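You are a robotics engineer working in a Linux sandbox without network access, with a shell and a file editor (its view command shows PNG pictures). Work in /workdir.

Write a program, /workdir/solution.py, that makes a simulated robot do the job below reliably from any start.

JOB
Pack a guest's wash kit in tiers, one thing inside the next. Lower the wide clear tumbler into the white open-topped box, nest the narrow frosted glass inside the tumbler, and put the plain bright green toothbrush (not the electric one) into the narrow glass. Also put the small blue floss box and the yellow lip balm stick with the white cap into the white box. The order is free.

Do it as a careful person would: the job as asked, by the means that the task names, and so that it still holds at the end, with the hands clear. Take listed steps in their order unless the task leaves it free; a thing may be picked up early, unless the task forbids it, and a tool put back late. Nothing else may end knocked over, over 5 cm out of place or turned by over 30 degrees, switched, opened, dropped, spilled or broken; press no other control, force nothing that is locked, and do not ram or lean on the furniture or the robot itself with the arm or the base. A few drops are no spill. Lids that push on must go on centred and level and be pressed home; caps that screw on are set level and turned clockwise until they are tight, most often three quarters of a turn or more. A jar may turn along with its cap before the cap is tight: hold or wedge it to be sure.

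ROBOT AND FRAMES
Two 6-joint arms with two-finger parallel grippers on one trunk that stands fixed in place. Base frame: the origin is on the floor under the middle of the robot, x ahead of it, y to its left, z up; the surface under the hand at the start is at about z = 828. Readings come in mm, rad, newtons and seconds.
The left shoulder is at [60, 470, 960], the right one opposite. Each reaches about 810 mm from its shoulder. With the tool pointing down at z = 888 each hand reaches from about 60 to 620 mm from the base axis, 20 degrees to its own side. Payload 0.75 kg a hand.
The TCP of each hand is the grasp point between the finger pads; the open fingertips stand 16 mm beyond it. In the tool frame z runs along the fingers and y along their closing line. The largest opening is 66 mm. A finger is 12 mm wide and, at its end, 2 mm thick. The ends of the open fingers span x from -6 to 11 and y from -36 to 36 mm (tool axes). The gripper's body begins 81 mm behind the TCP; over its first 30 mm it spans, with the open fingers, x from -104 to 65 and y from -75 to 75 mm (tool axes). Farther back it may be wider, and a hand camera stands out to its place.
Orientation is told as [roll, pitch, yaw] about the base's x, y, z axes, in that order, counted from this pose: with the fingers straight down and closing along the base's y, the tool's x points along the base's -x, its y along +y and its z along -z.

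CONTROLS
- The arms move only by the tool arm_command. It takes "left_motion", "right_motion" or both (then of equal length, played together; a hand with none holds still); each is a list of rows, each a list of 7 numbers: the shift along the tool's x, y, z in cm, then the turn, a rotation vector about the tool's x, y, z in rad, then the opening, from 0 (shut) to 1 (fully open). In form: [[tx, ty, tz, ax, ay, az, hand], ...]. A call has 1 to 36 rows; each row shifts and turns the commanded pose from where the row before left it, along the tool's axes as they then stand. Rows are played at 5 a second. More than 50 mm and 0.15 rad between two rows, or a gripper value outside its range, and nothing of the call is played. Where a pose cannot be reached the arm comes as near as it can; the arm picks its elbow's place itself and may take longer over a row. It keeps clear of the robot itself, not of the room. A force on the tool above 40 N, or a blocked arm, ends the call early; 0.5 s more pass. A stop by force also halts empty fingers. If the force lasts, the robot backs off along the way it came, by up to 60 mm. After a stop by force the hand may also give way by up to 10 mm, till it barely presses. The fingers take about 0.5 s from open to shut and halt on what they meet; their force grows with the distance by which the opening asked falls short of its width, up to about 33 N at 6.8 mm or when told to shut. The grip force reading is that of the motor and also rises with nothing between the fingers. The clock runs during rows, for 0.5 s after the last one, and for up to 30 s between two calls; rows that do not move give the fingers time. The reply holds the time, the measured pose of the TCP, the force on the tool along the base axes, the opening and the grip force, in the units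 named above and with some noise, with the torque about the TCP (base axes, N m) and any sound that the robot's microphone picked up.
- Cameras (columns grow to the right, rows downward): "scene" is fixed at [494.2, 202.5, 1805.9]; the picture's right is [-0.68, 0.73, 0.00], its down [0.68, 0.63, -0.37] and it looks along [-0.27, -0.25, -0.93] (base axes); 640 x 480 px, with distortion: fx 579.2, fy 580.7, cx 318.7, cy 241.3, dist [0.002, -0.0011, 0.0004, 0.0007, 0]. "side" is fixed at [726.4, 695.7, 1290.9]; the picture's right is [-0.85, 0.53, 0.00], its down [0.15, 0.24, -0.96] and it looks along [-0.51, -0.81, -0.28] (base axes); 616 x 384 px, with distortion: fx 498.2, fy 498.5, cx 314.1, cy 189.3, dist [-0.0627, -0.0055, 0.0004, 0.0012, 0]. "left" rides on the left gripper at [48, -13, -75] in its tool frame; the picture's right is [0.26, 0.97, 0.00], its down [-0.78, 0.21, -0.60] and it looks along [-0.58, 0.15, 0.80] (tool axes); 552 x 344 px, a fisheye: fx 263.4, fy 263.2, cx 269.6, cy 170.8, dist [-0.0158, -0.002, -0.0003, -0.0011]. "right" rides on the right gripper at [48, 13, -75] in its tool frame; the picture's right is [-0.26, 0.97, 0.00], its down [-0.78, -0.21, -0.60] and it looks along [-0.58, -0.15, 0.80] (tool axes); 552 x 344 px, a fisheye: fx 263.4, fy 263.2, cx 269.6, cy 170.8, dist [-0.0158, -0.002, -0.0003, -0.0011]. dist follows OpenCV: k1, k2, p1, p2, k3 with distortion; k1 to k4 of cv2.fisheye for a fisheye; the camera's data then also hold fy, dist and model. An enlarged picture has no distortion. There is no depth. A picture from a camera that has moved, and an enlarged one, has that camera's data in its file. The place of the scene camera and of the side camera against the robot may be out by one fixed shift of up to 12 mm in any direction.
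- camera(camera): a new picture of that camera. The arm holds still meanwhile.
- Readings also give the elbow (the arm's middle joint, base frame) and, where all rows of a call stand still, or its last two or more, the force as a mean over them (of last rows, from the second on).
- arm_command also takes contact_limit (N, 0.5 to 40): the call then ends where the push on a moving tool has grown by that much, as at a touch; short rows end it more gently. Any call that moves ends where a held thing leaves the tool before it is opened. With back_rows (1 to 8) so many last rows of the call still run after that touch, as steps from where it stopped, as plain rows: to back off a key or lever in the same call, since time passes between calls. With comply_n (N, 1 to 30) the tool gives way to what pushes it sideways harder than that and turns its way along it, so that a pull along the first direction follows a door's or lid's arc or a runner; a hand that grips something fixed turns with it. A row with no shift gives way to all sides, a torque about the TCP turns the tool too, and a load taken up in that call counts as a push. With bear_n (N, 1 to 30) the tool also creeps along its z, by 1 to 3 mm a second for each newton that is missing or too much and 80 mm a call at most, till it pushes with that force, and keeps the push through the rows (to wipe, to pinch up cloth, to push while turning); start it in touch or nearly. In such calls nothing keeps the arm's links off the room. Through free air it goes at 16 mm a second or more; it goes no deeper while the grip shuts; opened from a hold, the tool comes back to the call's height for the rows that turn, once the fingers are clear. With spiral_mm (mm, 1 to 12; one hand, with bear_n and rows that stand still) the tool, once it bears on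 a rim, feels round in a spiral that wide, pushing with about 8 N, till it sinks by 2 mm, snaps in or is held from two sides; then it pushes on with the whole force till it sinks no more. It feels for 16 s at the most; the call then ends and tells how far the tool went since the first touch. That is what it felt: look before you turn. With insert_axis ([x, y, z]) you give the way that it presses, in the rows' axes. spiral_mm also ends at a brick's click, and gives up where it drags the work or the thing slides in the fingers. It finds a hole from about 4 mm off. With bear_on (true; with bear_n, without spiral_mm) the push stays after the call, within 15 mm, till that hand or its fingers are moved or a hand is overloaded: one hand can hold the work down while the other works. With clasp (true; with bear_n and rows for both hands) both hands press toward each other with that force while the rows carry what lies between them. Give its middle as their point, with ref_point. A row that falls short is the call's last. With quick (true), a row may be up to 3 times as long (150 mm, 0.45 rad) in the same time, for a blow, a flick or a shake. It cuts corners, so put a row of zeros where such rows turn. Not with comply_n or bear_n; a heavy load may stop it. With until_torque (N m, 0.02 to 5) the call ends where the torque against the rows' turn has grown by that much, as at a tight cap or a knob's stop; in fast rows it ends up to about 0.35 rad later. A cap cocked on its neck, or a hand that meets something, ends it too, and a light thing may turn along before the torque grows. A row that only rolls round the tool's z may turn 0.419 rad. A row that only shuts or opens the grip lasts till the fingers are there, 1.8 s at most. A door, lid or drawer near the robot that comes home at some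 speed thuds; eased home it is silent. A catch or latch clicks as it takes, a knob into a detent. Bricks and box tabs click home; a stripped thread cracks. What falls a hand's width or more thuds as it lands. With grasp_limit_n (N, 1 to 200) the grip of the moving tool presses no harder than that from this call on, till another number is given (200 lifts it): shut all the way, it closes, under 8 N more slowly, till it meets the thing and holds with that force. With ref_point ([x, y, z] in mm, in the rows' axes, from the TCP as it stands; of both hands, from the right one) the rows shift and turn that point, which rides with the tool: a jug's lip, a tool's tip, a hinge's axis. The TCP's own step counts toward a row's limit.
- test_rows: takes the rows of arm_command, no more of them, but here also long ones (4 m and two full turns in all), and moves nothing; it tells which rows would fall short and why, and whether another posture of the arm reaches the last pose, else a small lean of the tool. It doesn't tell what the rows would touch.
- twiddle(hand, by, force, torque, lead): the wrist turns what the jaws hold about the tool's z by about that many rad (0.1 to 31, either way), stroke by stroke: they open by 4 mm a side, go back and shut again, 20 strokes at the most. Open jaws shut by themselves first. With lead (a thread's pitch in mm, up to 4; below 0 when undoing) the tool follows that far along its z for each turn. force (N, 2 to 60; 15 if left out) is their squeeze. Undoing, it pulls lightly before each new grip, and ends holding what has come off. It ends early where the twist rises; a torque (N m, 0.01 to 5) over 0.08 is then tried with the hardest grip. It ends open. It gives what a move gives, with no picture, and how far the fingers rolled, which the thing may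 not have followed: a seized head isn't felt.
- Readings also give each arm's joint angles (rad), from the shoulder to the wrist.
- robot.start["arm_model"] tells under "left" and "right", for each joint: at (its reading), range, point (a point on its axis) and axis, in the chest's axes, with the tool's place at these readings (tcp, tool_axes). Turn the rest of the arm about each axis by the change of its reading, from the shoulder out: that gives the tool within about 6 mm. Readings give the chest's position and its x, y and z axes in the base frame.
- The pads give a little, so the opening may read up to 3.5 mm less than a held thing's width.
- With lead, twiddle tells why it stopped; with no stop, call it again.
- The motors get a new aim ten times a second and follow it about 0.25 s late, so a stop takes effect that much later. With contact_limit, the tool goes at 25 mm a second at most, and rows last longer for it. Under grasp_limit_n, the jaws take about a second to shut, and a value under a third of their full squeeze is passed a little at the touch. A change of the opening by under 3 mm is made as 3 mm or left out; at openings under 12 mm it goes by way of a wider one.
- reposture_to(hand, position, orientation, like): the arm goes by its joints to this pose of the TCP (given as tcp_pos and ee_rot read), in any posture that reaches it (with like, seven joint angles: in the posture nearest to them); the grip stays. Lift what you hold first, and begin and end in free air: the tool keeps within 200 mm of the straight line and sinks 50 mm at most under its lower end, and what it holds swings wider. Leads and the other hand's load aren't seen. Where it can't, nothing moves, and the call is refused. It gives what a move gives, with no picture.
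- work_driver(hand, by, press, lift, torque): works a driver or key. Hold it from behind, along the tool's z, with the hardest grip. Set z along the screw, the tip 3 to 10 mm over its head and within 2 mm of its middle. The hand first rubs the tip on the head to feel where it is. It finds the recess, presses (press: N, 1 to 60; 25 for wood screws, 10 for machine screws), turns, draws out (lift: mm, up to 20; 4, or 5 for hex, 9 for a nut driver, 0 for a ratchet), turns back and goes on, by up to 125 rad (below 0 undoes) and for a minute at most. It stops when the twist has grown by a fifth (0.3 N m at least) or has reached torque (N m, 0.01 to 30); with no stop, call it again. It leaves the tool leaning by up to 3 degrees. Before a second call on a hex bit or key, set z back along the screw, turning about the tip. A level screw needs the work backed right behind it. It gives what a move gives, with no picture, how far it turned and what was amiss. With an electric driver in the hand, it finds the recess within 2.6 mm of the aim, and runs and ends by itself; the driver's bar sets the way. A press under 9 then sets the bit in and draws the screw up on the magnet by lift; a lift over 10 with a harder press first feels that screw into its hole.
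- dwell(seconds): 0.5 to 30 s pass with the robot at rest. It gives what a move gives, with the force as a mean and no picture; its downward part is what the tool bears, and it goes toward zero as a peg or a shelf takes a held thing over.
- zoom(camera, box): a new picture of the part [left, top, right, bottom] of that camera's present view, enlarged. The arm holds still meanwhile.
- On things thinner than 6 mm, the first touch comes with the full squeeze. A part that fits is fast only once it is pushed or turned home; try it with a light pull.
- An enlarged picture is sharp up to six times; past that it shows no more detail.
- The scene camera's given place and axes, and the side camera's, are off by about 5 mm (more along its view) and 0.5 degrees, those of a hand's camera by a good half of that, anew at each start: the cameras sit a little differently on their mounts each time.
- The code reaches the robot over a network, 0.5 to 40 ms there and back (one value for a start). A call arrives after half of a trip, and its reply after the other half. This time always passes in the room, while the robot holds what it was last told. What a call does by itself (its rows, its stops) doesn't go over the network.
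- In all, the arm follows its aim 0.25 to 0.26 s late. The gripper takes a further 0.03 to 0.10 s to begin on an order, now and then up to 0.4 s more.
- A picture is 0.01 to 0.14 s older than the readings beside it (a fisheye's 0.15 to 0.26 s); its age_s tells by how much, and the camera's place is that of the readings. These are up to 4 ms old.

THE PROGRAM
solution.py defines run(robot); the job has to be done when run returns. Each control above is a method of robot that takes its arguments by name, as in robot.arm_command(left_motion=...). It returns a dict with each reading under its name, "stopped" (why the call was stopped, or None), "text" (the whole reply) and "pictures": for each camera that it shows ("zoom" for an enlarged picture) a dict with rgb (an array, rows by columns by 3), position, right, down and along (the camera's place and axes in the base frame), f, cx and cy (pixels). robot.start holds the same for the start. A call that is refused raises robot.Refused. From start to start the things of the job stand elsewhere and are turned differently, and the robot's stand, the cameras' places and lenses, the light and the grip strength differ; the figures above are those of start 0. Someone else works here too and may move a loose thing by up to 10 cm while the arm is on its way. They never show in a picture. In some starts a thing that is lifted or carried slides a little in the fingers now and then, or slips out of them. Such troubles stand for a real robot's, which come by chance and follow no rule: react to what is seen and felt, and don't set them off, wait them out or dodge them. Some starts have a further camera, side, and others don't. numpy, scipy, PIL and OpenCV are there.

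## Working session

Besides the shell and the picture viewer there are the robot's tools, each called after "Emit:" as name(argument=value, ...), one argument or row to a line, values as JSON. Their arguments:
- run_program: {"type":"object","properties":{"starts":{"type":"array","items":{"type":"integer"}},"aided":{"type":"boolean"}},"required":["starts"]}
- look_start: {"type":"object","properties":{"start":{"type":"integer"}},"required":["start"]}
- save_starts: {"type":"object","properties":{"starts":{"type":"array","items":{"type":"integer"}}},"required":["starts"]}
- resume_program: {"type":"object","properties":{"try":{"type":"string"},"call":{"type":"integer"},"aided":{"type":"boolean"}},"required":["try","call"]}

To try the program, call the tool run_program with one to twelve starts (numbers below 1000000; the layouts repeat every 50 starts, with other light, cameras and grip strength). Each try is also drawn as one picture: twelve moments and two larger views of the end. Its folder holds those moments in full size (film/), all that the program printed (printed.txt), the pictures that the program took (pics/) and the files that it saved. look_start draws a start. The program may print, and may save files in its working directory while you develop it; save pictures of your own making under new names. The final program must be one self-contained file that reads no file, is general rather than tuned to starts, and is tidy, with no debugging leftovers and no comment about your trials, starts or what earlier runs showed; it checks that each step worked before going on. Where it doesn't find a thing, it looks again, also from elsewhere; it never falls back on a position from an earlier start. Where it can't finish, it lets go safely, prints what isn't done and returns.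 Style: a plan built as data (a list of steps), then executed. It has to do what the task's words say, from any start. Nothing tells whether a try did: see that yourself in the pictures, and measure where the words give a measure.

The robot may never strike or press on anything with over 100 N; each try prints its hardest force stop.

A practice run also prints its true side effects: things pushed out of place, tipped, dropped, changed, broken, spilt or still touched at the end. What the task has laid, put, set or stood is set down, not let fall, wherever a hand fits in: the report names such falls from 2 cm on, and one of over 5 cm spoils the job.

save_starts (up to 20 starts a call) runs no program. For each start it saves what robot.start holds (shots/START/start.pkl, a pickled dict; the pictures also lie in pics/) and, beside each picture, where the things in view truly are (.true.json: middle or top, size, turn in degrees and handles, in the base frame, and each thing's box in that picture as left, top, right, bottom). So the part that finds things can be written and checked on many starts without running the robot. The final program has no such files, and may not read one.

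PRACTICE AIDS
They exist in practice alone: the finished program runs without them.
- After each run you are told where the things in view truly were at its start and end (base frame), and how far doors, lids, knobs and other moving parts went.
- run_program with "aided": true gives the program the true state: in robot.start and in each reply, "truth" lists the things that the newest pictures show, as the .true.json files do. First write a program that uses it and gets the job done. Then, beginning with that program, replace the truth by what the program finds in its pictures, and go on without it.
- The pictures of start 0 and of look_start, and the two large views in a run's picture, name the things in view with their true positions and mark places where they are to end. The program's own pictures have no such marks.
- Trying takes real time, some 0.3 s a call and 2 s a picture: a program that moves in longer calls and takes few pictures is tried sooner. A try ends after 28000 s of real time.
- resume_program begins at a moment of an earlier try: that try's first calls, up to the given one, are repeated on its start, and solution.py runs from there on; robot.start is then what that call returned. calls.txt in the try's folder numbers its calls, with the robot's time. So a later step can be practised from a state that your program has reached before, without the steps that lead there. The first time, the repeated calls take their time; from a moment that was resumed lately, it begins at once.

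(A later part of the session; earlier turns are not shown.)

View /workdir/v/a.png

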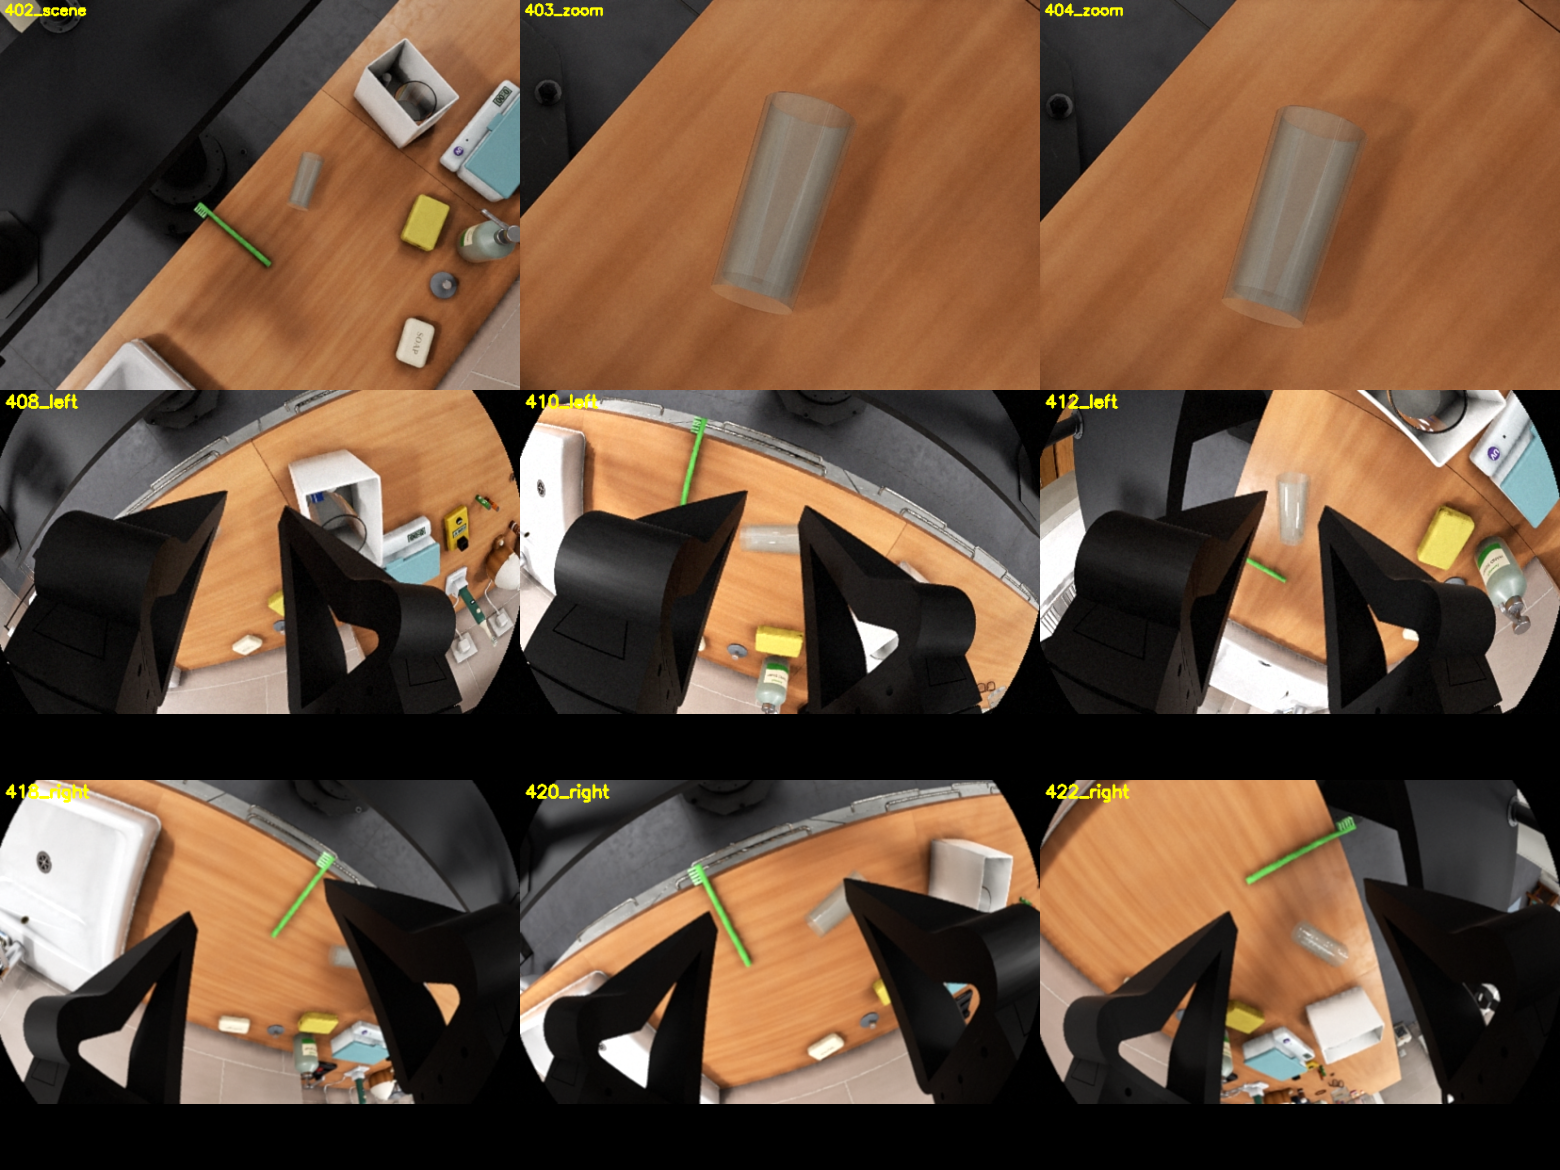

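```bash
cd /workdir && ls && wc -l src/*.py && cat build.py dbg.py
```

```text
build
build.py
common.py
dbg.py
dev.py
e1.py
e2.py
e3.py
e4.py
e5.py
e6.py
e6b.py
fit2.py
fit3.py
mont.py
pics
pnp.py
runs
shots
solution.py
src
src_011
src_012
src_014
start0
summ.py
t1.py
t10.py
t11.py
t12.py
t13.py
t14.py
t15.py
t16.py
t17.py
t18.py
t19.py
t2.py
t20.py
t21.py
t22.py
t23.py
t24.py
t25.py
t3.py
t4.py
t5.py
t6.py
t7.py
t8.py
t9.py
tab.py
tipfit.py
v
xlib.py
xv.py
  148 src/p1_geometry.py
  140 src/p2_things.py
  175 src/p3_vision.py
  225 src/p4_belief.py
  158 src/p5_room.py
  459 src/p6_plan.py
  142 src/p7_arm.py
  465 src/p8_job.py
 1912 total
import glob,sys
src=''.join(open(f).read() for f in sorted(glob.glob('/workdir/src/p*.py')))
open('/workdir/solution.py','w').write(src+''.join('\n\n'+open(f).read() for f in sys.argv[1:]))
import time as _time, traceback as _tb, builtins as _bi
_TN={'box':'brush box','tumbler':'rinsing cup','glass':'toothbrush glass','floss':'floss box','balm':'lip balm','brush':'toothbrush'}
_log=open('log.txt','w'); _S={'n':0,'T':{},'call':0,'t':0,'pic':0}
np.set_printoptions(suppress=True,precision=1,linewidth=200)
def _L(*a): _bi.print(f"[{_S['call']} {_S['t']:.0f}s]",*a,file=_log,flush=True)
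def print(*a):
    _L('>>',*a)
    if not a[0].startswith('Plan'): _bi.print(f"[{_S['call']}]",*a)
class _R:
    def __init__(s,r): s.r=r; s.start=r.start; s.Refused=r.Refused
    def __getattr__(s,k):
        def f(**kw):
            r=getattr(s.r,k)(**kw); _S['call']+=1; _S['t']=r.get('clock',_S['t']); _S['T']={t['name']:t for t in r.get('truth',[])} or _S['T']
            if k=='arm_command':
                h='left' if 'left_motion' in kw else 'right'; _S['F']=r[h+'_contact_force']
                if np.linalg.norm(_S['F'])>33: _L('  force',_S['F'],'bend',r[h+'_joint angles'][3])
                if r['stopped']: _L('STOP',r['stopped'],r[h+'_tcp_pos'],'w',r[h+'_gripper_width'])
                for line in r['text'].split('\n'):
                    if any(w in line for w in ('sound','heard','thud','short','reach')): _L('TEXT',line[:200])
            return r
        return f
def _fmt(S): return ' '.join(f"{n[:3]}:{s.clear:.1f}/{s.support:.2f}{'' if s.seen else '!' if s.missing else '?'}" for n,s in S.items() if s.clear>.2)
_fit=Belief.fit
def _fit2(b,v,names,hunt=True):
    before={n:(invert(b.eye(v))@b.pose(n)@KINDS[n].middle)[:3,3] for n in names if n in KINDS}
    S=_fit(b,v,names,hunt)
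    if 'fingers' in names: return S
    jump=max([np.linalg.norm((invert(b.eye(v))@b.pose(n)@KINDS[n].middle)[:3,3]-p) for n,p in before.items() if S[n].seen]+[0])
    k=2 if v.camera!='scene' else 1
    im=cv2.resize(np.ascontiguousarray(v.lens['rgb'][...,::-1]),None,fx=k,fy=k,interpolation=cv2.INTER_CUBIC)
    for n,T in zip(names,b.relative(v,names,b.mean)):
        t=v.trace(KINDS[n].outline,T[None],b.walls(v,n)); o,f=v.edges(t,2)
        for p,c,ff,oo in zip(t.pixel,t.clear,f,o):
            if abs(p).max()<5000: cv2.circle(im,tuple(int(a) for a in np.round((p+.5)*k-.5)),k,(0,255,255) if ff and abs(oo)<1.2 else (0,0,255) if c else (255,128,0),-1)
    cv2.imwrite(f"f{_S['call']:03d}.jpg",im,[cv2.IMWRITE_JPEG_QUALITY,80])
    held=[n for n in names if b.anchors[n].bearer in HANDS]; x=''
    for n in held:
        T=b.pose(n); t=_S['T'].get(_TN[n]); x+=f" held {(T@KINDS[n].middle)[:3,3]} tilt {np.arccos(np.clip(T[2,2],-1,1))/DEG:.1f}"+(f" true {t['centre']} {t['tilt']}" if t else '')
    _L('  fit',v.camera[0],_fmt(S),f'jump {jump:.1f}',x); return S
Belief.fit=_fit2
def _wrap(cls,name,before=None,after=None):
    old=getattr(cls,name)
    def new(s,*a,**k):
        if before: before(s,*a,**k)
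        r=old(s,*a,**k)
        if after: after(s,r,*a,**k)
        return r
    setattr(cls,name,new)
_wrap(Job,'pick',lambda s,m:_L('PICK',m.name,m.hand,f'lean {np.arccos(-m.grip[2,2])/DEG:.0f} cost {m.cost:.1f} from',s.belief.pose(m.name)[:3,3],'to',m.target[:3,3]))
_wrap(Job,'let_go',lambda s,h:_L('LETGO',s.held.name,s.belief.pose(s.held.name)[:3,3]))
_wrap(Job,'carry_low',None,lambda s,r,h,p:_L('  low until',s.arms[h].pose[:3,3],'of',p[:3,3]))
_wrap(Job,'place',lambda s,st:_L('PLACE',st.words))
_wrap(Arm,'lower',None,lambda s,r,pose,*a,**k:_L('  lower',(s.pose-pose)[:3,3],'F',_S['F']))
_wrap(Arm,'settle',None,lambda s,r,pose,*a,**k:_L('  settle',(s.pose-pose)[:3,3],f"{np.linalg.norm(step_of(invert(pose)@s.pose)[3:])/DEG:.1f}"))
_wrap(Arm,'set_fingers',None,lambda s,r,o,**k:_L('  fingers',o,'->',s.width))
import pickle as _pk
def _dump(s,things,home,todo):
    _pk.dump(dict(mean=s.belief.mean,counter=s.counter.__dict__,things=things,home=home,arms={h:a.__dict__ for h,a in s.belief.arms.items()}),open(f"plan{_S['call']:03d}.pkl",'wb'))
_wrap(Planner,'plan',_dump)
_run=run
def run(robot):
    t0=_time.time()
    try: _run(_R(robot))
    finally: _L('END real %.0f cpu %.0f'%(_time.time()-t0,_time.process_time()))
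```

```bash
cd /workdir && cat src/p1*.py src/p2*.py
```

```text
"""Pack a wash kit: floss, lip balm and tumbler into the box, glass into the tumbler, brush into the glass.

Things are found by fitting their outlines to the pictures. The same fits calibrate the scene camera and
both arms. Grips and paths are chosen against a model of the hand. Lengths are in mm, angles in rad.
"""
import contextlib
import functools
import itertools
from dataclasses import dataclass, replace

import cv2
import numpy as np
from scipy.spatial.transform import Rotation

X, Y, Z = range(3)
DEG = np.pi / 180
COUNTER = 828.0
HANDS = ("left", "right")


class Trouble(Exception):
    """A step did not work as planned."""


class Overload(Trouble):
    """An arm was stopped by the force on it."""


# ---------------------------------------------------------------- poses (4 x 4, may be stacked)

def shift(x=0.0, y=0.0, z=0.0):
    x, y, z = np.broadcast_arrays(x, y, z)
    T = np.zeros(x.shape + (4, 4)) + np.eye(4)
    T[..., 0, 3], T[..., 1, 3], T[..., 2, 3] = x, y, z
    return T


def spin(axis, angle):
    angle = np.asarray(angle, float)
    T = np.zeros(angle.shape + (4, 4)) + np.eye(4)
    i, j = (axis + 1) % 3, (axis + 2) % 3
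    T[..., i, i] = T[..., j, j] = np.cos(angle)
    T[..., j, i], T[..., i, j] = np.sin(angle), -np.sin(angle)
    return T


def nudge(step):
    """The pose for a shift and a rotation vector."""
    step = np.asarray(step, float)
    T = shift(step[..., 0], step[..., 1], step[..., 2])
    T[..., :3, :3] = Rotation.from_rotvec(step[..., 3:].reshape(-1, 3)).as_matrix().reshape(T.shape[:-2] + (3, 3))
    return T


def step_of(T):
    """The shift and the rotation vector of a pose."""
    turn = Rotation.from_matrix(T[..., :3, :3].reshape(-1, 3, 3)).as_rotvec().reshape(T.shape[:-2] + (3,))
    return np.concatenate([T[..., :3, 3], turn], -1)


def extent(steps):
    """The size of shifts and turns, with a turn counted as the way of a point 300 mm out."""
    return np.maximum(np.linalg.norm(steps[..., :3], axis=-1), 300 * np.linalg.norm(steps[..., 3:], axis=-1))


def invert(T):
    out = np.zeros_like(T)
    out[..., :3, :3] = np.swapaxes(T[..., :3, :3], -1, -2)
    out[..., :3, 3] = -np.einsum("...ij,...j->...i", out[..., :3, :3], T[..., :3, 3])
    out[..., 3, 3] = 1
    return out


def apply(T, points):
    return points @ np.swapaxes(T[..., :3, :3], -1, -2) + T[..., None, :3, 3]


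def flat(place):
    """The pose for (x, y, yaw)."""
    place = np.asarray(place, float)
    return shift(place[..., 0], place[..., 1]) @ spin(Z, place[..., 2])


def place_of(T):
    return np.stack([T[..., 0, 3], T[..., 1, 3], np.arctan2(T[..., 1, 0], T[..., 0, 0])], -1)


def blend(A, B, share):
    """Poses on the straight way from A to B."""
    return A @ nudge(np.multiply.outer(share, step_of(invert(A) @ B)))


def pointing(yaw, lean=0.0):
    """The tool pointing down, turned by yaw, with its fingers leant toward where the hand camera looks."""
    return spin(Z, yaw) @ spin(Y, np.pi - np.asarray(lean, float))


def unit(v):
    return v / (np.linalg.norm(v, axis=-1, keepdims=True) + 1e-12)


def wrap(angle):
    return (angle + np.pi) % (2 * np.pi) - np.pi


def combos(*axes):
    """All combinations of the values, as one array for each axis."""
    return [a.ravel() for a in np.meshgrid(*[np.asarray(a, float) for a in axes], indexing="ij")]


class Kinematics:
    """Joints: azimuth, upper arm from the vertical, elbow bend, forearm roll, wrist pitch, wrist roll."""

    LOW = np.array([-2.0, -0.9, 0.38, -1.7, 0.3, -2.85])
    HIGH = np.array([2.0, 1.33, 2.4, 1.7, 2.08, 2.85])
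    EASY_BEND, LEAST_BEND = 1.05, 0.78    # the straighter the elbow, the greater a force the joints' friction reads as

    def __init__(self, model, chest):
        points = np.array(model["point"])
        self.shoulder = points[1] + chest
        self.upper = np.linalg.norm(points[3] - points[1])
        self.fore = np.linalg.norm(points[5] - points[3])
        self.hand = np.linalg.norm(model["tcp"] - points[5])

    def forward(self, q):
        az, up, bend, twist, pitch, roll = np.moveaxis(q, -1, 0)
        return (shift(*self.shoulder) @ spin(Z, az) @ spin(Y, up) @ shift(z=self.upper) @ spin(Y, bend)
                @ shift(z=self.fore) @ spin(Z, twist) @ spin(Y, pitch) @ spin(Z, roll) @ shift(z=self.hand))

    def inverse(self, T, least_bend=0.0):
        d = T[..., :3, 3] - self.hand * T[..., :3, 2] - self.shoulder
        az = np.arctan2(d[..., 1], d[..., 0])
        cosine = ((d ** 2).sum(-1) - self.upper ** 2 - self.fore ** 2) / (2 * self.upper * self.fore)
        bend = np.arccos(np.clip(cosine, -1, np.cos(least_bend)))
        up = (np.arctan2(np.hypot(d[..., 0], d[..., 1]), d[..., 2])
              - np.arctan2(self.fore * np.sin(bend), self.upper + self.fore * np.cos(bend)))
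        M = spin(Y, -up - bend) @ spin(Z, -az) @ T
        return np.stack([az, up, bend, np.arctan2(M[..., 1, 2], M[..., 0, 2]), np.arccos(np.clip(M[..., 2, 2], -1, 1)),
                         np.arctan2(M[..., 2, 1], -M[..., 2, 0])], -1)

    def slack(self, q):
        """How far the joints are from their working limits; below 0 the pose is out of reach."""
        return np.minimum(q - self.LOW, self.HIGH - q).min(-1)

    def lever(self, q):
        """How far the wrist stands out from the shoulder and from the elbow, in metres."""
        fore = self.fore * np.sin(q[..., 1] + q[..., 2])
        return (self.upper * np.sin(q[..., 1]) + fore) / 1000, fore / 1000


# ---------------------------------------------------------------- the things and their outlines

WHITE, BLUE, GREEN, YELLOW, BLACK, WALL, LIP, FROST, DARK_RING, PALE_RING = range(10)
FINGERTIP, WIDEST = 15.3, 66.0


def strokes(point, tangent, out, cue, limit=-1.0, rounding=0.0):
    """Outline samples. Each shows where the silhouette's normal lies within `limit` (a cosine) of `out`."""
    rows = np.ones((len(point), 13))
    rows[:, 0:3], rows[:, 3:6], rows[:, 6:9] = point, unit(np.array(tangent, float)), unit(np.array(out, float))
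    rows[:, 9:12] = limit, rounding, cue
    return rows


def faint(*parts):
    """Samples that help a fit but often do not show."""
    rows = np.vstack(parts)
    rows[:, 12] = 0.5
    return rows


def spaced(a, b, step):
    count = max(1, int(round(np.linalg.norm(np.subtract(b, a)) / step)))
    return np.add(a, np.multiply.outer((np.arange(count) + 0.5) / count, np.subtract(b, a)))


def circle(radius, step):
    angle = spaced(0, 2 * np.pi, step / radius)
    return np.stack([np.cos(angle), np.sin(angle), 0 * angle], 1)


def ring(radius, z, cue, step, facing=0):
    """A circle that always shows, or the edge of a cylinder's end that faces up (1) or down (-1)."""
    out = circle(radius, step)
    return strokes(out * radius + [0, 0, z], np.cross([0, 0, 1], out), out + [0, 0, facing], cue, 0.707 if facing else -1)


def flanks(radii, heights, cue, step):
    axis = spaced([0, 0, heights[0]], [0, 0, heights[1]], step)
    rows = np.vstack([strokes(axis, [0, 0, 1], [side, 0.01 * side, 0], cue) for side in (-1, 1)])
    rows[:, 10] = np.interp(rows[:, Z], heights, radii)
    return rows


def cuboid(half_x, half_y, low, high):
    return np.stack(np.meshgrid([-half_x, half_x], [-half_y, half_y], [low, high], indexing="ij"), -1)


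def block(corners, cue, step, rounding=0.0):
    """The edges of a solid with 2 x 2 x 2 corners."""
    middle, rows = corners.mean((0, 1, 2)), []
    for axis, i, j in itertools.product(range(3), (0, 1), (0, 1)):
        c = np.moveaxis(corners, axis, 0)
        a, b = c[:, i, j]
        normals = [unit(np.cross(b - a, other - a)) for other in (c[0, 1 - i, j], c[0, i, 1 - j])]
        first, second = [n * np.sign(n @ (a - middle)) for n in normals]
        rows.append(strokes(spaced(a, b, step), b - a, first + second, cue, first @ unit(first + second), rounding))
    return np.vstack(rows)


def box_outline():
    c = cuboid(71.0, 46.0, 0.0, 125.0)[:, :, 1].reshape(4, 3)[[0, 1, 3, 2, 0]]
    lip = [strokes(spaced(a, b, 12), b - a, -(a + b) * [1, 1, 0], LIP) for a, b in zip(c, c[1:])]
    return np.vstack([block(cuboid(72.5, 47.5, 2.5, 122.5), WALL, 8, 2.5), faint(*lip)])


def brush_outline():
    head = block(cuboid(10.5, 4.0, 158.0, 184.0) + [6.0, 0, 0], GREEN, 5)
    return np.vstack([flanks((5.1, 3.85), (2, 154), GREEN, 8), ring(5, 0, GREEN, 4, -1),
                      head[(head[:, Z] > 159) | (head[:, X] > 6)]])


def glass_outline():
    return np.vstack([ring(24.8, 105, FROST, 3.5, 1), ring(23.4, 105, PALE_RING, 3.5, -1),
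                      faint(ring(19.2, 6, FROST, 7), flanks((21.0, 24.0), (10, 100), FROST, 10))])


def balm_outline():
    return np.vstack([ring(8.6, 65.7, WHITE, 2.5, 1), flanks((9, 9), (41, 64), WHITE, 4), ring(9, 40, WHITE, 3, -1),
                      flanks((8.9, 8.9), (2, 34), YELLOW, 7), ring(8.5, 0, YELLOW, 5, -1)])


def finger_outline(opening):
    rows = []
    for side in (-1, 1):
        corners = np.array([[[(x + back * dx, side * (opening / 2 + y + back * dy), FINGERTIP - back) for back in (0, 36)]
                             for y, dy in ((-0.08, 0.093), (1.63, 0.434))] for x, dx in ((-1.4, -0.347), (8.4, 0.199))])
        edges = block(corners, BLACK, 1.5)
        rows.append(edges[edges[:, Z] > FINGERTIP - 30])
    return np.vstack(rows)


@dataclass(frozen=True)
class Kind:
    """A thing in its own frame: the origin is in the middle of its foot and z runs up it."""
    title: str
    half: tuple          # half its length and width
    height: float
    outline: np.ndarray
    rests: tuple         # (pose on a surface, period of its yaw, colour at its middle or None) for each way it may rest
    grain: float         # how finely it is searched for
    wall: float = 0.0
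    floor: float = 0.0
    taper: float = 0.0   # how much narrower its foot is, on each side
    proof: float = 0.55  # the share of its outline that must show for it to count as found

    @property
    def round(self):
        return self.half[0] == self.half[1]

    @property
    def middle(self):
        return shift(z=self.height / 2)

    @property
    def radius(self):
        return float(np.linalg.norm([*self.half, self.height / 2]))


def lying(height, thickness, roll=0.0):
    return shift(-height / 2, 0, thickness / 2) @ spin(Y, np.pi / 2) @ spin(Z, roll)


UPRIGHT = np.eye(4)
KINDS = {
    "box": Kind("white box", (75, 50), 125, box_outline(), ((UPRIGHT, np.pi, None),), 12, wall=4, floor=4, proof=0.68),
    "tumbler": Kind("tumbler", (40, 40), 92, ring(38.5, 91.5, DARK_RING, 4), ((UPRIGHT, 0, None),), 3,
                    wall=3, floor=12, taper=3),
    "glass": Kind("narrow glass", (25, 25), 105, glass_outline(), ((UPRIGHT, 0, None),), 2.5, wall=3, floor=8, taper=3),
    "floss": Kind("floss box", (22.5, 9), 50, block(cuboid(21.6, 8.1, 0.8, 49.2), BLUE, 4, 0.8),
                  ((UPRIGHT, np.pi, BLUE), (lying(50, 18, np.pi / 2), np.pi, BLUE), (lying(50, 45), np.pi, BLUE)), 4),
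    "balm": Kind("lip balm", (9, 9), 66, balm_outline(), ((UPRIGHT, 0, None), (lying(66, 17.5), 2 * np.pi, YELLOW)), 3.5),
    "brush": Kind("toothbrush", (5, 5), 184, brush_outline(),
                  tuple((lying(184, 10, roll), 2 * np.pi, GREEN) for roll in (np.pi / 2, -np.pi / 2)), 4),
}
BOX_INSIDE = np.array([71.0, 46.0])
HOLDERS = {"tumbler": "box", "floss": "box", "balm": "box", "glass": "tumbler", "brush": "glass"}
SMALL = ("floss", "balm")
```

```bash
cd /workdir && cat src/p3*.py src/p4*.py
```

```text
# ---------------------------------------------------------------- pictures

def lookup(image, u, v):
    count, width = u.size, 1024
    padded = [np.resize(np.asarray(a, np.float32).ravel(), (count // width + 1, width)) for a in (u, v)]
    values = cv2.remap(image, *padded, cv2.INTER_LINEAR, borderMode=cv2.BORDER_REPLICATE)
    return values.reshape((-1,) + image.shape[2:])[:count].reshape(u.shape + image.shape[2:])


@dataclass
class Trace:
    """The outline samples that face the camera, for one or many poses of a thing."""
    owner: np.ndarray    # the pose that each belongs to
    point: np.ndarray    # in the thing's frame
    normal: np.ndarray
    cue: np.ndarray
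    trust: np.ndarray
    grain: np.ndarray    # mm for one step across the outline
    pixel: np.ndarray
    across: np.ndarray   # pixels for one such step
    clear: np.ndarray    # in the picture and not hidden


class View:
    """One picture, its lens, and how much each pixel looks like each cue."""

    def __init__(self, camera, picture):
        self.camera, self.lens = camera, picture
        left, _, right = np.linalg.svd(np.array([picture["right"], picture["down"], picture["along"]], float).T)
        self.read = shift(*picture["position"])
        self.read[:3, :3] = left @ right
        self.rgb = cv2.GaussianBlur(np.asarray(picture["rgb"], np.float32), (0, 0), 0.7)
        self.height, self.width = self.rgb.shape[:2]
        r, g, b = np.moveaxis(self.rgb, 2, 0)
        top = self.rgb.max(2)
        warmth = (r - b) / (r + b + 12)
        hue = (g - b) / np.maximum(r - b, 8)
        shade = np.log(top + 15)
        colours = [np.minimum((0.27 - np.abs(warmth)) / 0.15, (top - 70) / 40) - np.abs(2 * g - r - b) / (top + 12),
                   (b - g - 2) / (b + 15) / 0.2, (g - np.maximum(r, b)) / (g + 15) / 0.2,
                   np.minimum((hue - 0.55) / 0.15, (warmth - 0.2) / 0.15), (60 - top) / 25]
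        colours = np.clip(colours, 0, 1)
        contrasts = [colours[WHITE] + 0.7 * np.log(b + 15), shade / 0.12, -warmth / 0.04, -shade / 0.3, -warmth / 0.05]
        self.cues = np.vstack([*colours, *contrasts])
        self.black, self.dim = (cv2.morphologyEx(mask.astype(np.float32), cv2.MORPH_OPEN, np.ones((7, 7)))    # the robot, surely or maybe
                                for mask in ((top < 40) & (b < r + 12), (top < 100) & (np.abs(warmth) < 0.1)))
        self.wood = ((warmth > 0.14) & (hue > 0.22) & (hue < 0.62) & (top > 45)).astype(np.float32)

    def project(self, points):
        """Pixels of points in the camera's frame."""
        x, y, z = np.moveaxis(points, -1, 0)
        k = self.lens.get("dist")
        if self.lens.get("model") == "fisheye":
            r = np.hypot(x, y) + 1e-6
            angle = np.arctan2(r, z)
            a = np.minimum(angle * angle, 2.5)
            scale = angle * (1 + a * (k[0] + a * (k[1] + a * (k[2] + a * k[3])))) / r
            x, y = x * scale, y * scale
        else:
            x, y = x / np.maximum(z, 1), y / np.maximum(z, 1)
            if k is not None:
                a = np.minimum(x * x + y * y, 1.0)
                scale = 1 + a * (k[0] + a * (k[1] + a * k[4]))
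                x, y = (x * scale + 2 * k[2] * x * y + k[3] * (a + 2 * x * x),
                        y * scale + 2 * k[3] * x * y + k[2] * (a + 2 * y * y))
        return np.stack([self.lens["cx"] + self.lens["f"] * x, self.lens["cy"] + self.lens.get("fy", self.lens["f"]) * y], -1)

    def shows(self, pixel, border=3):
        return ((pixel > border) & (pixel < np.array([self.width, self.height]) - 1 - border)).all(-1)

    def cue_at(self, cue, pixel):
        return lookup(self.cues, pixel[..., 0], np.clip(pixel[..., 1], 0, self.height - 1) + cue * self.height)

    def trace(self, outline, poses, box=None):
        """Outline of a thing at these poses in the camera's frame; `box` is the pose of a box that may hide it."""
        outline, poses = outline.astype(np.float32), poses.astype(np.float32)
        eyes = invert(poses)[:, :3, 3]
        point, tangent, out = outline[:, 0:3], outline[:, 3:6], outline[:, 6:9]
        lever = np.cross(out, tangent)
        facing = (lever * point).sum(1) - eyes @ lever.T
        along = (tangent * point).sum(1) - eyes @ tangent.T
        aside = (point ** 2).sum(1) - 2 * eyes @ point.T + (eyes ** 2).sum(1)[:, None] - along ** 2
        owner, i = np.nonzero(np.abs(facing) > outline[:, 9] * np.sqrt(np.maximum(aside, 0)))
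        ray = point[i] - eyes[owner]
        normal = unit(np.cross(tangent[i], ray)) * np.sign(facing[owner, i])[:, None]
        point, cue = point[i] + normal * outline[i, 10:11], outline[i, 11].astype(int)
        grain = np.maximum(0.7, np.linalg.norm(ray, axis=1) / np.float32(self.lens["f"]))
        turn = poses[owner, :3, :3]
        seen = np.einsum("nij,nj->ni", turn, point) + poses[owner, :3, 3]
        pixel = self.project(seen)
        across = self.project(seen + np.einsum("nij,nj->ni", turn, normal) * grain[:, None]) - pixel
        clear = self.shows(pixel) & ((lookup(self.black, *(pixel - 1.5 * across).T) < 0.1) | (cue == BLACK))
        if box is not None:
            clear &= ~behind_walls(invert(box), seen)
        return Trace(owner, point, normal, cue, outline[i, 12], grain, pixel, across, clear)

    def match(self, outline, poses, slack, box=None):
        """The share of the outline that the picture bears out at each pose, to within `slack` steps."""
        shares = []
        for part in np.array_split(poses, len(poses) * len(outline) // 200000 + 1):
            t = self.trace(outline, part, box)
            outer, inner, middle, beyond, outside = (self.cue_at(t.cue, t.pixel + t.across * (slack * s))
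                                                     for s in (-1, -0.4, 0, 0.4, 1))
            core = np.maximum(inner, middle)
            contrast = np.where(t.cue >= DARK_RING, np.maximum(core, beyond) - np.maximum(outer, outside),
                                np.maximum(core, outer) - outside)
            votes = np.where(t.clear, np.clip(contrast, 0, 1), 0.15)
            shares.append(np.bincount(t.owner, votes * t.trust, len(part)) / (np.bincount(t.owner, t.trust, len(part)) + 1))
        return np.concatenate(shares)

    def edges(self, t, reach):
        """How many steps outward of each traced sample its edge lies, and whether one was found."""
        steps = np.arange(-reach - 3, reach + 3.1, 0.5)
        pixels = t.pixel[:, None] + t.across[:, None] * steps[:, None]
        cue, rgb = self.cue_at(t.cue[:, None], pixels), lookup(self.rgb, pixels[..., 0], pixels[..., 1])
        ridge = (cue[:, 4:-8] + cue[:, 5:-7] + cue[:, 6:-6] + cue[:, 7:-5] + cue[:, 8:-4]) / 5
        ridge = ridge - np.maximum(cue[:, :-12], cue[:, 12:])
        step = np.clip(np.maximum(cue[:, 2:-10], cue[:, 4:-8]) - cue[:, 10:-2], 0, 1)
        slope = np.linalg.norm(rgb[:, 7:-5] - rgb[:, 5:-7], axis=2)
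        is_ring = t.cue[:, None] >= DARK_RING
        strength = np.where(is_ring, ridge, step)
        response = np.where(is_ring, ridge, slope * (step > 0.3))
        rows, best = np.arange(len(cue)), response.argmax(1)
        peak = np.clip(best, 1, response.shape[1] - 2)
        before, at, after = (np.where(is_ring, ridge, slope)[rows, peak + k] for k in (-1, 0, 1))
        offset = steps[6:-6][peak] + np.clip(0.25 * (before - after) / np.minimum(before - 2 * at + after, -1e-6), -0.3, 0.3)
        return offset, t.clear & (best == peak) & (strength[rows, peak] > 0.3)


def behind_walls(to_box, points):
    """Which of these points, given in a camera's frame, the box's walls hide from it."""
    eye, ray = to_box[:3, 3], points @ to_box[:3, :3].T
    hidden = np.zeros(len(points), bool)
    for axis, side in itertools.product((X, Y), (-1, 1)):
        share = (side * (BOX_INSIDE[axis] + 2) - eye[axis]) / (ray[:, axis] + 1e-9)
        hit = eye + share[:, None] * ray
        hidden |= ((share > 0) & (share < 1) & (np.abs(hit[:, 1 - axis]) < BOX_INSIDE[1 - axis] + 5)
                   & (hit[:, Z] < KINDS["box"].height + 3) & (hit[:, Z] > -3))
    share = -eye[Z] / (ray[:, Z] + 1e-9)
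    return hidden | (share > 0) & (share < 0.99) & (np.abs(eye + share[:, None] * ray)[:, :2] < BOX_INSIDE + 5).all(1)


def scan(view, eye, kind, low, high, level, box=None):
    """Likely poses of a thing that rests at this level between two corners, as (share matched, pose), best first."""
    to_camera, found = invert(eye), []
    spots = np.stack(combos(*[np.arange(a, b + 0.1, kind.grain) for a, b in zip(low, high)], [level]), 1)
    for rest, period, colour in kind.rests:
        pixel = view.project(apply(to_camera, spots + (rest @ kind.middle)[:3, 3]))
        keep = view.shows(pixel, -20) if colour is None else view.shows(pixel) & (view.cue_at(colour, pixel) > 0.5)
        if not keep.any():
            continue
        turn = kind.grain / kind.radius * 1.3
        yaws = spaced(0, period, turn)
        index, yaw = combos(np.flatnonzero(keep), yaws)
        places = np.column_stack([spots[index.astype(int), :2], yaw])
        grain = max(0.7, np.linalg.norm(spots[keep].mean(0) - eye[:3, 3]) / view.lens["f"])

        def shares(at, slack, outline):
            return view.match(outline, to_camera @ shift(z=level) @ flat(at) @ rest, max(2.5, slack / grain), box)

        coarse = shares(places, kind.grain, kind.outline[::3])
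        for _ in range(4):
            if coarse.max() < 0.2:
                break
            place = places[coarse.argmax()]
            coarse[np.linalg.norm(places[:, :2] - place[:2], axis=1) < 4 * kind.grain] = 0
            for scale in (1, 0.4):
                steps = np.linspace(-scale, scale, 5)
                near = place + np.stack(combos(steps * kind.grain, steps * kind.grain, steps * turn if period else [0]), 1)
                fine = shares(near, kind.grain * scale / 2, kind.outline)
                place = near[fine > fine.max() - 0.02].mean(0)
            found.append((fine.max(), shift(z=level) @ flat(place) @ rest))
    return sorted(found, key=lambda item: -item[0])


# ---------------------------------------------------------------- where everything truly is

def reading(reply, hand):
    T = shift(*reply[hand + "_tcp_pos"])
    T[:3, :3] = Rotation.from_euler("xyz", reply[hand + "_ee_rot"]).as_matrix()
    return T @ spin(Y, np.pi)


def spread(mm, degrees):
    return np.concatenate([np.broadcast_to(mm, 3), np.broadcast_to(degrees, 3) * DEG])


@dataclass
class Anchor:
    """A thing lies at pivot @ (its error) @ rest, in the frame of the hand or thing that bears it, or of the base."""
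    bearer: str
    pivot: np.ndarray
    rest: np.ndarray


@dataclass
class Sighting:
    clear: float     # share of the outline that is not hidden
    support: float   # share of that which the picture bears out
    count: int
    bare: float      # share of the outline that has surely nothing before it, not even a glass
    vacant: float    # share of that which shows no edge

    @property
    def seen(self):
        return self.clear > 0.25 and self.support > 0.55 and self.count >= 14

    @property
    def missing(self):
        return self.bare > 0.4 and self.vacant > 0.65


class Belief:
    """One Gaussian over the errors of the cameras, the arms' readings and the things' poses."""

    def __init__(self, start):
        keys = (["scene", "shake"] + [(hand, part) for hand in HANDS for part in ("joints", "base", "mount")]
                + list(KINDS) + [(name, "warp") for name in KINDS])
        self.slot = {key: slice(6 * i, 6 * i + 6) for i, key in enumerate(keys)}
        self.mean, self.cov = np.zeros(6 * len(keys)), np.zeros((6 * len(keys),) * 2)
        self.anchors, self.last, self.opening, self.read, self.mount = {}, {}, {}, {}, {}
        self.random = np.random.default_rng(0)
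        self.arms = {hand: Kinematics(start["arm_model"][hand], np.array(start["chest position"])) for hand in HANDS}
        self.note(start)
        self.reset("scene", spread((7, 7, 10), 0.5))
        for hand in HANDS:
            self.reset((hand, "joints"), np.array([1.0, 0.8, 0.8, 2.8, 2.2, 3.2]) * DEG)
            self.reset((hand, "base"), spread(5, 0.4))
            self.reset((hand, "mount"), spread(3.5, 0.3))

    def note(self, reply):
        for hand in HANDS:
            self.read[hand], self.opening[hand] = reading(reply, hand), reply[hand + "_gripper_width"]

    def reset(self, key, sigma):
        part = self.slot[key]
        self.mean[part] = self.cov[part] = self.cov[:, part] = 0
        self.loosen(key, sigma)

    def loosen(self, key, sigma):
        self.cov[self.slot[key], self.slot[key]] += np.diag(np.square(sigma))

    def tool(self, hand, read=None, x=None):
        """The true pose of a hand that reads so."""
        x, arm = self.mean if x is None else x, self.arms[hand]
        joints = arm.inverse(self.read[hand] if read is None else read) + x[..., self.slot[hand, "joints"]]
        return self.base(hand, x) @ arm.forward(joints)

    def base(self, hand, x):
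        shoulder = self.arms[hand].shoulder
        return shift(*shoulder) @ nudge(x[..., self.slot[hand, "base"]]) @ shift(*-shoulder)

    def joints(self, hand, pose, least_bend=0.0):
        """What the joints read when the hand is truly at this pose."""
        return (self.arms[hand].inverse(invert(self.base(hand, self.mean)) @ pose, least_bend)
                - self.mean[self.slot[hand, "joints"]])

    def eye(self, view, x=None):
        x = self.mean if x is None else x
        if view.camera == "scene":
            T = view.read @ nudge(x[..., self.slot["scene"]])
        else:
            mount = self.mount[view.camera]
            T = self.tool(view.camera, view.read @ invert(mount), x) @ mount @ nudge(x[..., self.slot[view.camera, "mount"]])
        return T @ nudge(x[..., self.slot["shake"]])

    def pose(self, name, x=None):
        x, anchor = self.mean if x is None else x, self.anchors[name]
        return self.frame(anchor.bearer, x) @ anchor.pivot @ nudge(x[..., self.slot[name]]) @ anchor.rest

    def frame(self, bearer, x=None):
        return self.tool(bearer, x=x) if bearer in HANDS else self.pose(bearer, x) if bearer else UPRIGHT

    def put(self, name, pose, sigma, bearer=None):
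        """Note a thing at this pose; its error turns about the TCP if a hand bears it, else about its middle."""
        pose = invert(self.frame(bearer)) @ pose
        pivot = UPRIGHT if bearer in HANDS else shift(*(pose @ KINDS[name].middle)[:3, 3])
        self.anchors[name] = Anchor(bearer, pivot, invert(pivot) @ pose)
        self.reset(name, sigma)

    def forget(self, name):
        self.last[name] = self.pose(name)
        del self.anchors[name]

    def lost(self):
        return [name for name in KINDS if name not in self.anchors]

    def known(self, name):
        """Whether it is known where a thing and whatever bears it are."""
        bearer = self.anchors[name].bearer if name in self.anchors else name
        return bearer != name and (bearer not in KINDS or self.known(bearer))

    def things(self):
        return {name: self.pose(name) for name in KINDS if self.known(name)}

    def borne_by(self, bearer):
        return [name for name in KINDS if name in self.anchors and self.anchors[name].bearer == bearer]

    def take(self, camera, picture):
        """Make a view of a new picture."""
        view = View(camera, picture)
        self.reset("shake", spread(0.01, 0.005) if camera == "scene" else spread(0.5, 0.12))
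        if camera != "scene":
            self.mount.setdefault(camera, invert(self.read[camera]) @ view.read)
            self.read[camera] = view.read @ invert(self.mount[camera])
        return view

    def walls(self, view, name):
        """The box's pose in the camera's frame, where it may hide this thing."""
        if name in HOLDERS and self.known("box"):
            return invert(self.eye(view)) @ self.pose("box")
        return None

    def screen(self, view, name):
        """A mask of the pixels where the robot or other things may stand before this one."""
        eye, things = self.eye(view), self.things()
        away = {other: np.linalg.norm((pose @ KINDS[other].middle - eye)[:3, 3]) for other, pose in things.items()}
        return view.dim + silhouettes(view, eye, [(other, things[other]) for other in things if away[other] < away.get(name, 0)])

    def relative(self, view, names, x):
        to_camera = invert(self.eye(view, x))
        return [to_camera @ (self.tool(view.camera, x=x) if name == "fingers" else
                             self.pose(name, x) @ nudge(x[..., self.slot[name, "warp"]])) for name in names]

    def linearise(self, view, names, root, z):
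        """Each thing's pose before the camera, and how it moves with the whitened errors z."""
        x = self.mean + root @ z + 1e-3 * np.vstack([np.zeros(len(root)), root.T])
        return [(T[0], step_of(invert(T[0]) @ T[1:]).T / 1e-3) for T in self.relative(view, names, x)]

    def hunt(self, view, names, outlines, root):
        """Search the errors that move the outlines most, for the best coarse match."""
        z = np.zeros(root.shape[1])
        parts = self.linearise(view, names, root, z)
        traces = [view.trace(outline, T[None]) for outline, (T, _) in zip(outlines, parts)]
        moves = np.vstack([(leverage(t) @ H)[view.shows(t.pixel, -40)] for t, (_, H) in zip(traces, parts)] + [z])
        _, sizes, ways = np.linalg.svd(moves / np.sqrt(len(moves)), full_matrices=False)
        if sizes[0] < 1.0:
            return z
        ways = ways[:7][sizes[:7] > 0.25]
        centre, cov, slack = np.zeros(len(ways)), np.eye(len(ways)) * 1.5, min(8.0, sizes[0])
        walls = [self.walls(view, name) for name in names]
        for _ in range(2 + int(np.log2(sizes[0]))):
            tries = self.random.multivariate_normal(centre, cov, 1200)
            score = -0.5 * (tries ** 2).sum(1)
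            for outline, (T, H), t, box in zip(outlines, parts, traces, walls):
                weight = np.clip(0.7 * t.clear.sum(), 30, 80)
                score += weight * view.match(outline[::2], T @ nudge(tries @ ways @ H.T), max(2.5, slack), box)
            best = tries[np.argsort(-score)[:30]]
            centre, cov, slack = best[:6].mean(0), np.atleast_2d(np.cov(best.T)) * 1.3, slack * 0.65
        return centre @ ways

    def fit(self, view, names, hunt=True):
        """Fit these things' outlines to a view and learn from those that it bears out."""
        if not names:
            return {}
        outlines = [finger_outline(self.opening[view.camera]) if name == "fingers" else KINDS[name].outline for name in names]
        for name in set(names) & set(KINDS):
            self.reset((name, "warp"), spread(0.35, 0.15))
        values, vectors = np.linalg.eigh(self.cov)
        root = (vectors * np.sqrt(np.abs(values)))[:, values > 1e-11]
        root = np.hstack([np.zeros((len(root), len(names))), root])    # each outline may also look swollen or shrunk
        z = self.hunt(view, names, outlines, root) if hunt else np.zeros(root.shape[1])
        walls, screens, sightings = [self.walls(view, name) for name in names], [self.screen(view, name) for name in names], {}
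        for stage, reach in enumerate((4, 3, 2, 2, 2)):
            rows, offsets = [], []
            for i, (name, (T, H)) in enumerate(zip(names, self.linearise(view, names, root, z))):
                t = view.trace(outlines[i], T[None], walls[i])
                offset, found = view.edges(t, reach)
                main, hit = t.trust == 1, found & (np.abs(offset) < 1.2)
                clear = main & t.clear
                bare = clear & (lookup(screens[i], *(t.pixel - 1.5 * t.across).T) < 0.1)
                sightings[name] = Sighting(share_of(clear, main), share_of(hit, clear), int((hit & clear).sum()),
                                           share_of(bare, main), share_of(~hit, bare))
                found &= stage < 4 or sightings[name].seen
                slopes = leverage(t) @ H
                slopes[:, i] = 0.4
                rows.append((slopes * t.trust[:, None])[found])
                offsets.append(((offset - 0.4 * z[i]) * t.trust)[found])
            J, offset, change = np.vstack(rows), np.concatenate(offsets), np.zeros(len(z))
            for _ in range(4):
                weight = 1 / (1 + ((offset - J @ change) / (0.3 * reach)) ** 2) / 0.8 ** 2
                information = np.eye(len(z)) + J.T @ (J * weight[:, None])
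                change = np.linalg.solve(information, J.T @ (weight * offset) - z)
            z = z + change
        if z @ z > 45:
            return {name: replace(sighting, support=0.0, vacant=1.0) for name, sighting in sightings.items()}
        self.mean = self.mean + root @ z
        self.cov = root @ np.linalg.solve(information, root.T)
        return sightings


def share_of(part, whole):
    return (part & whole).sum() / max(whole.sum(), 1)


def leverage(t):
    """Steps across the outline for each small shift and turn of the thing."""
    return np.hstack([t.normal, np.cross(t.point, t.normal)]) / t.grain[:, None]
```

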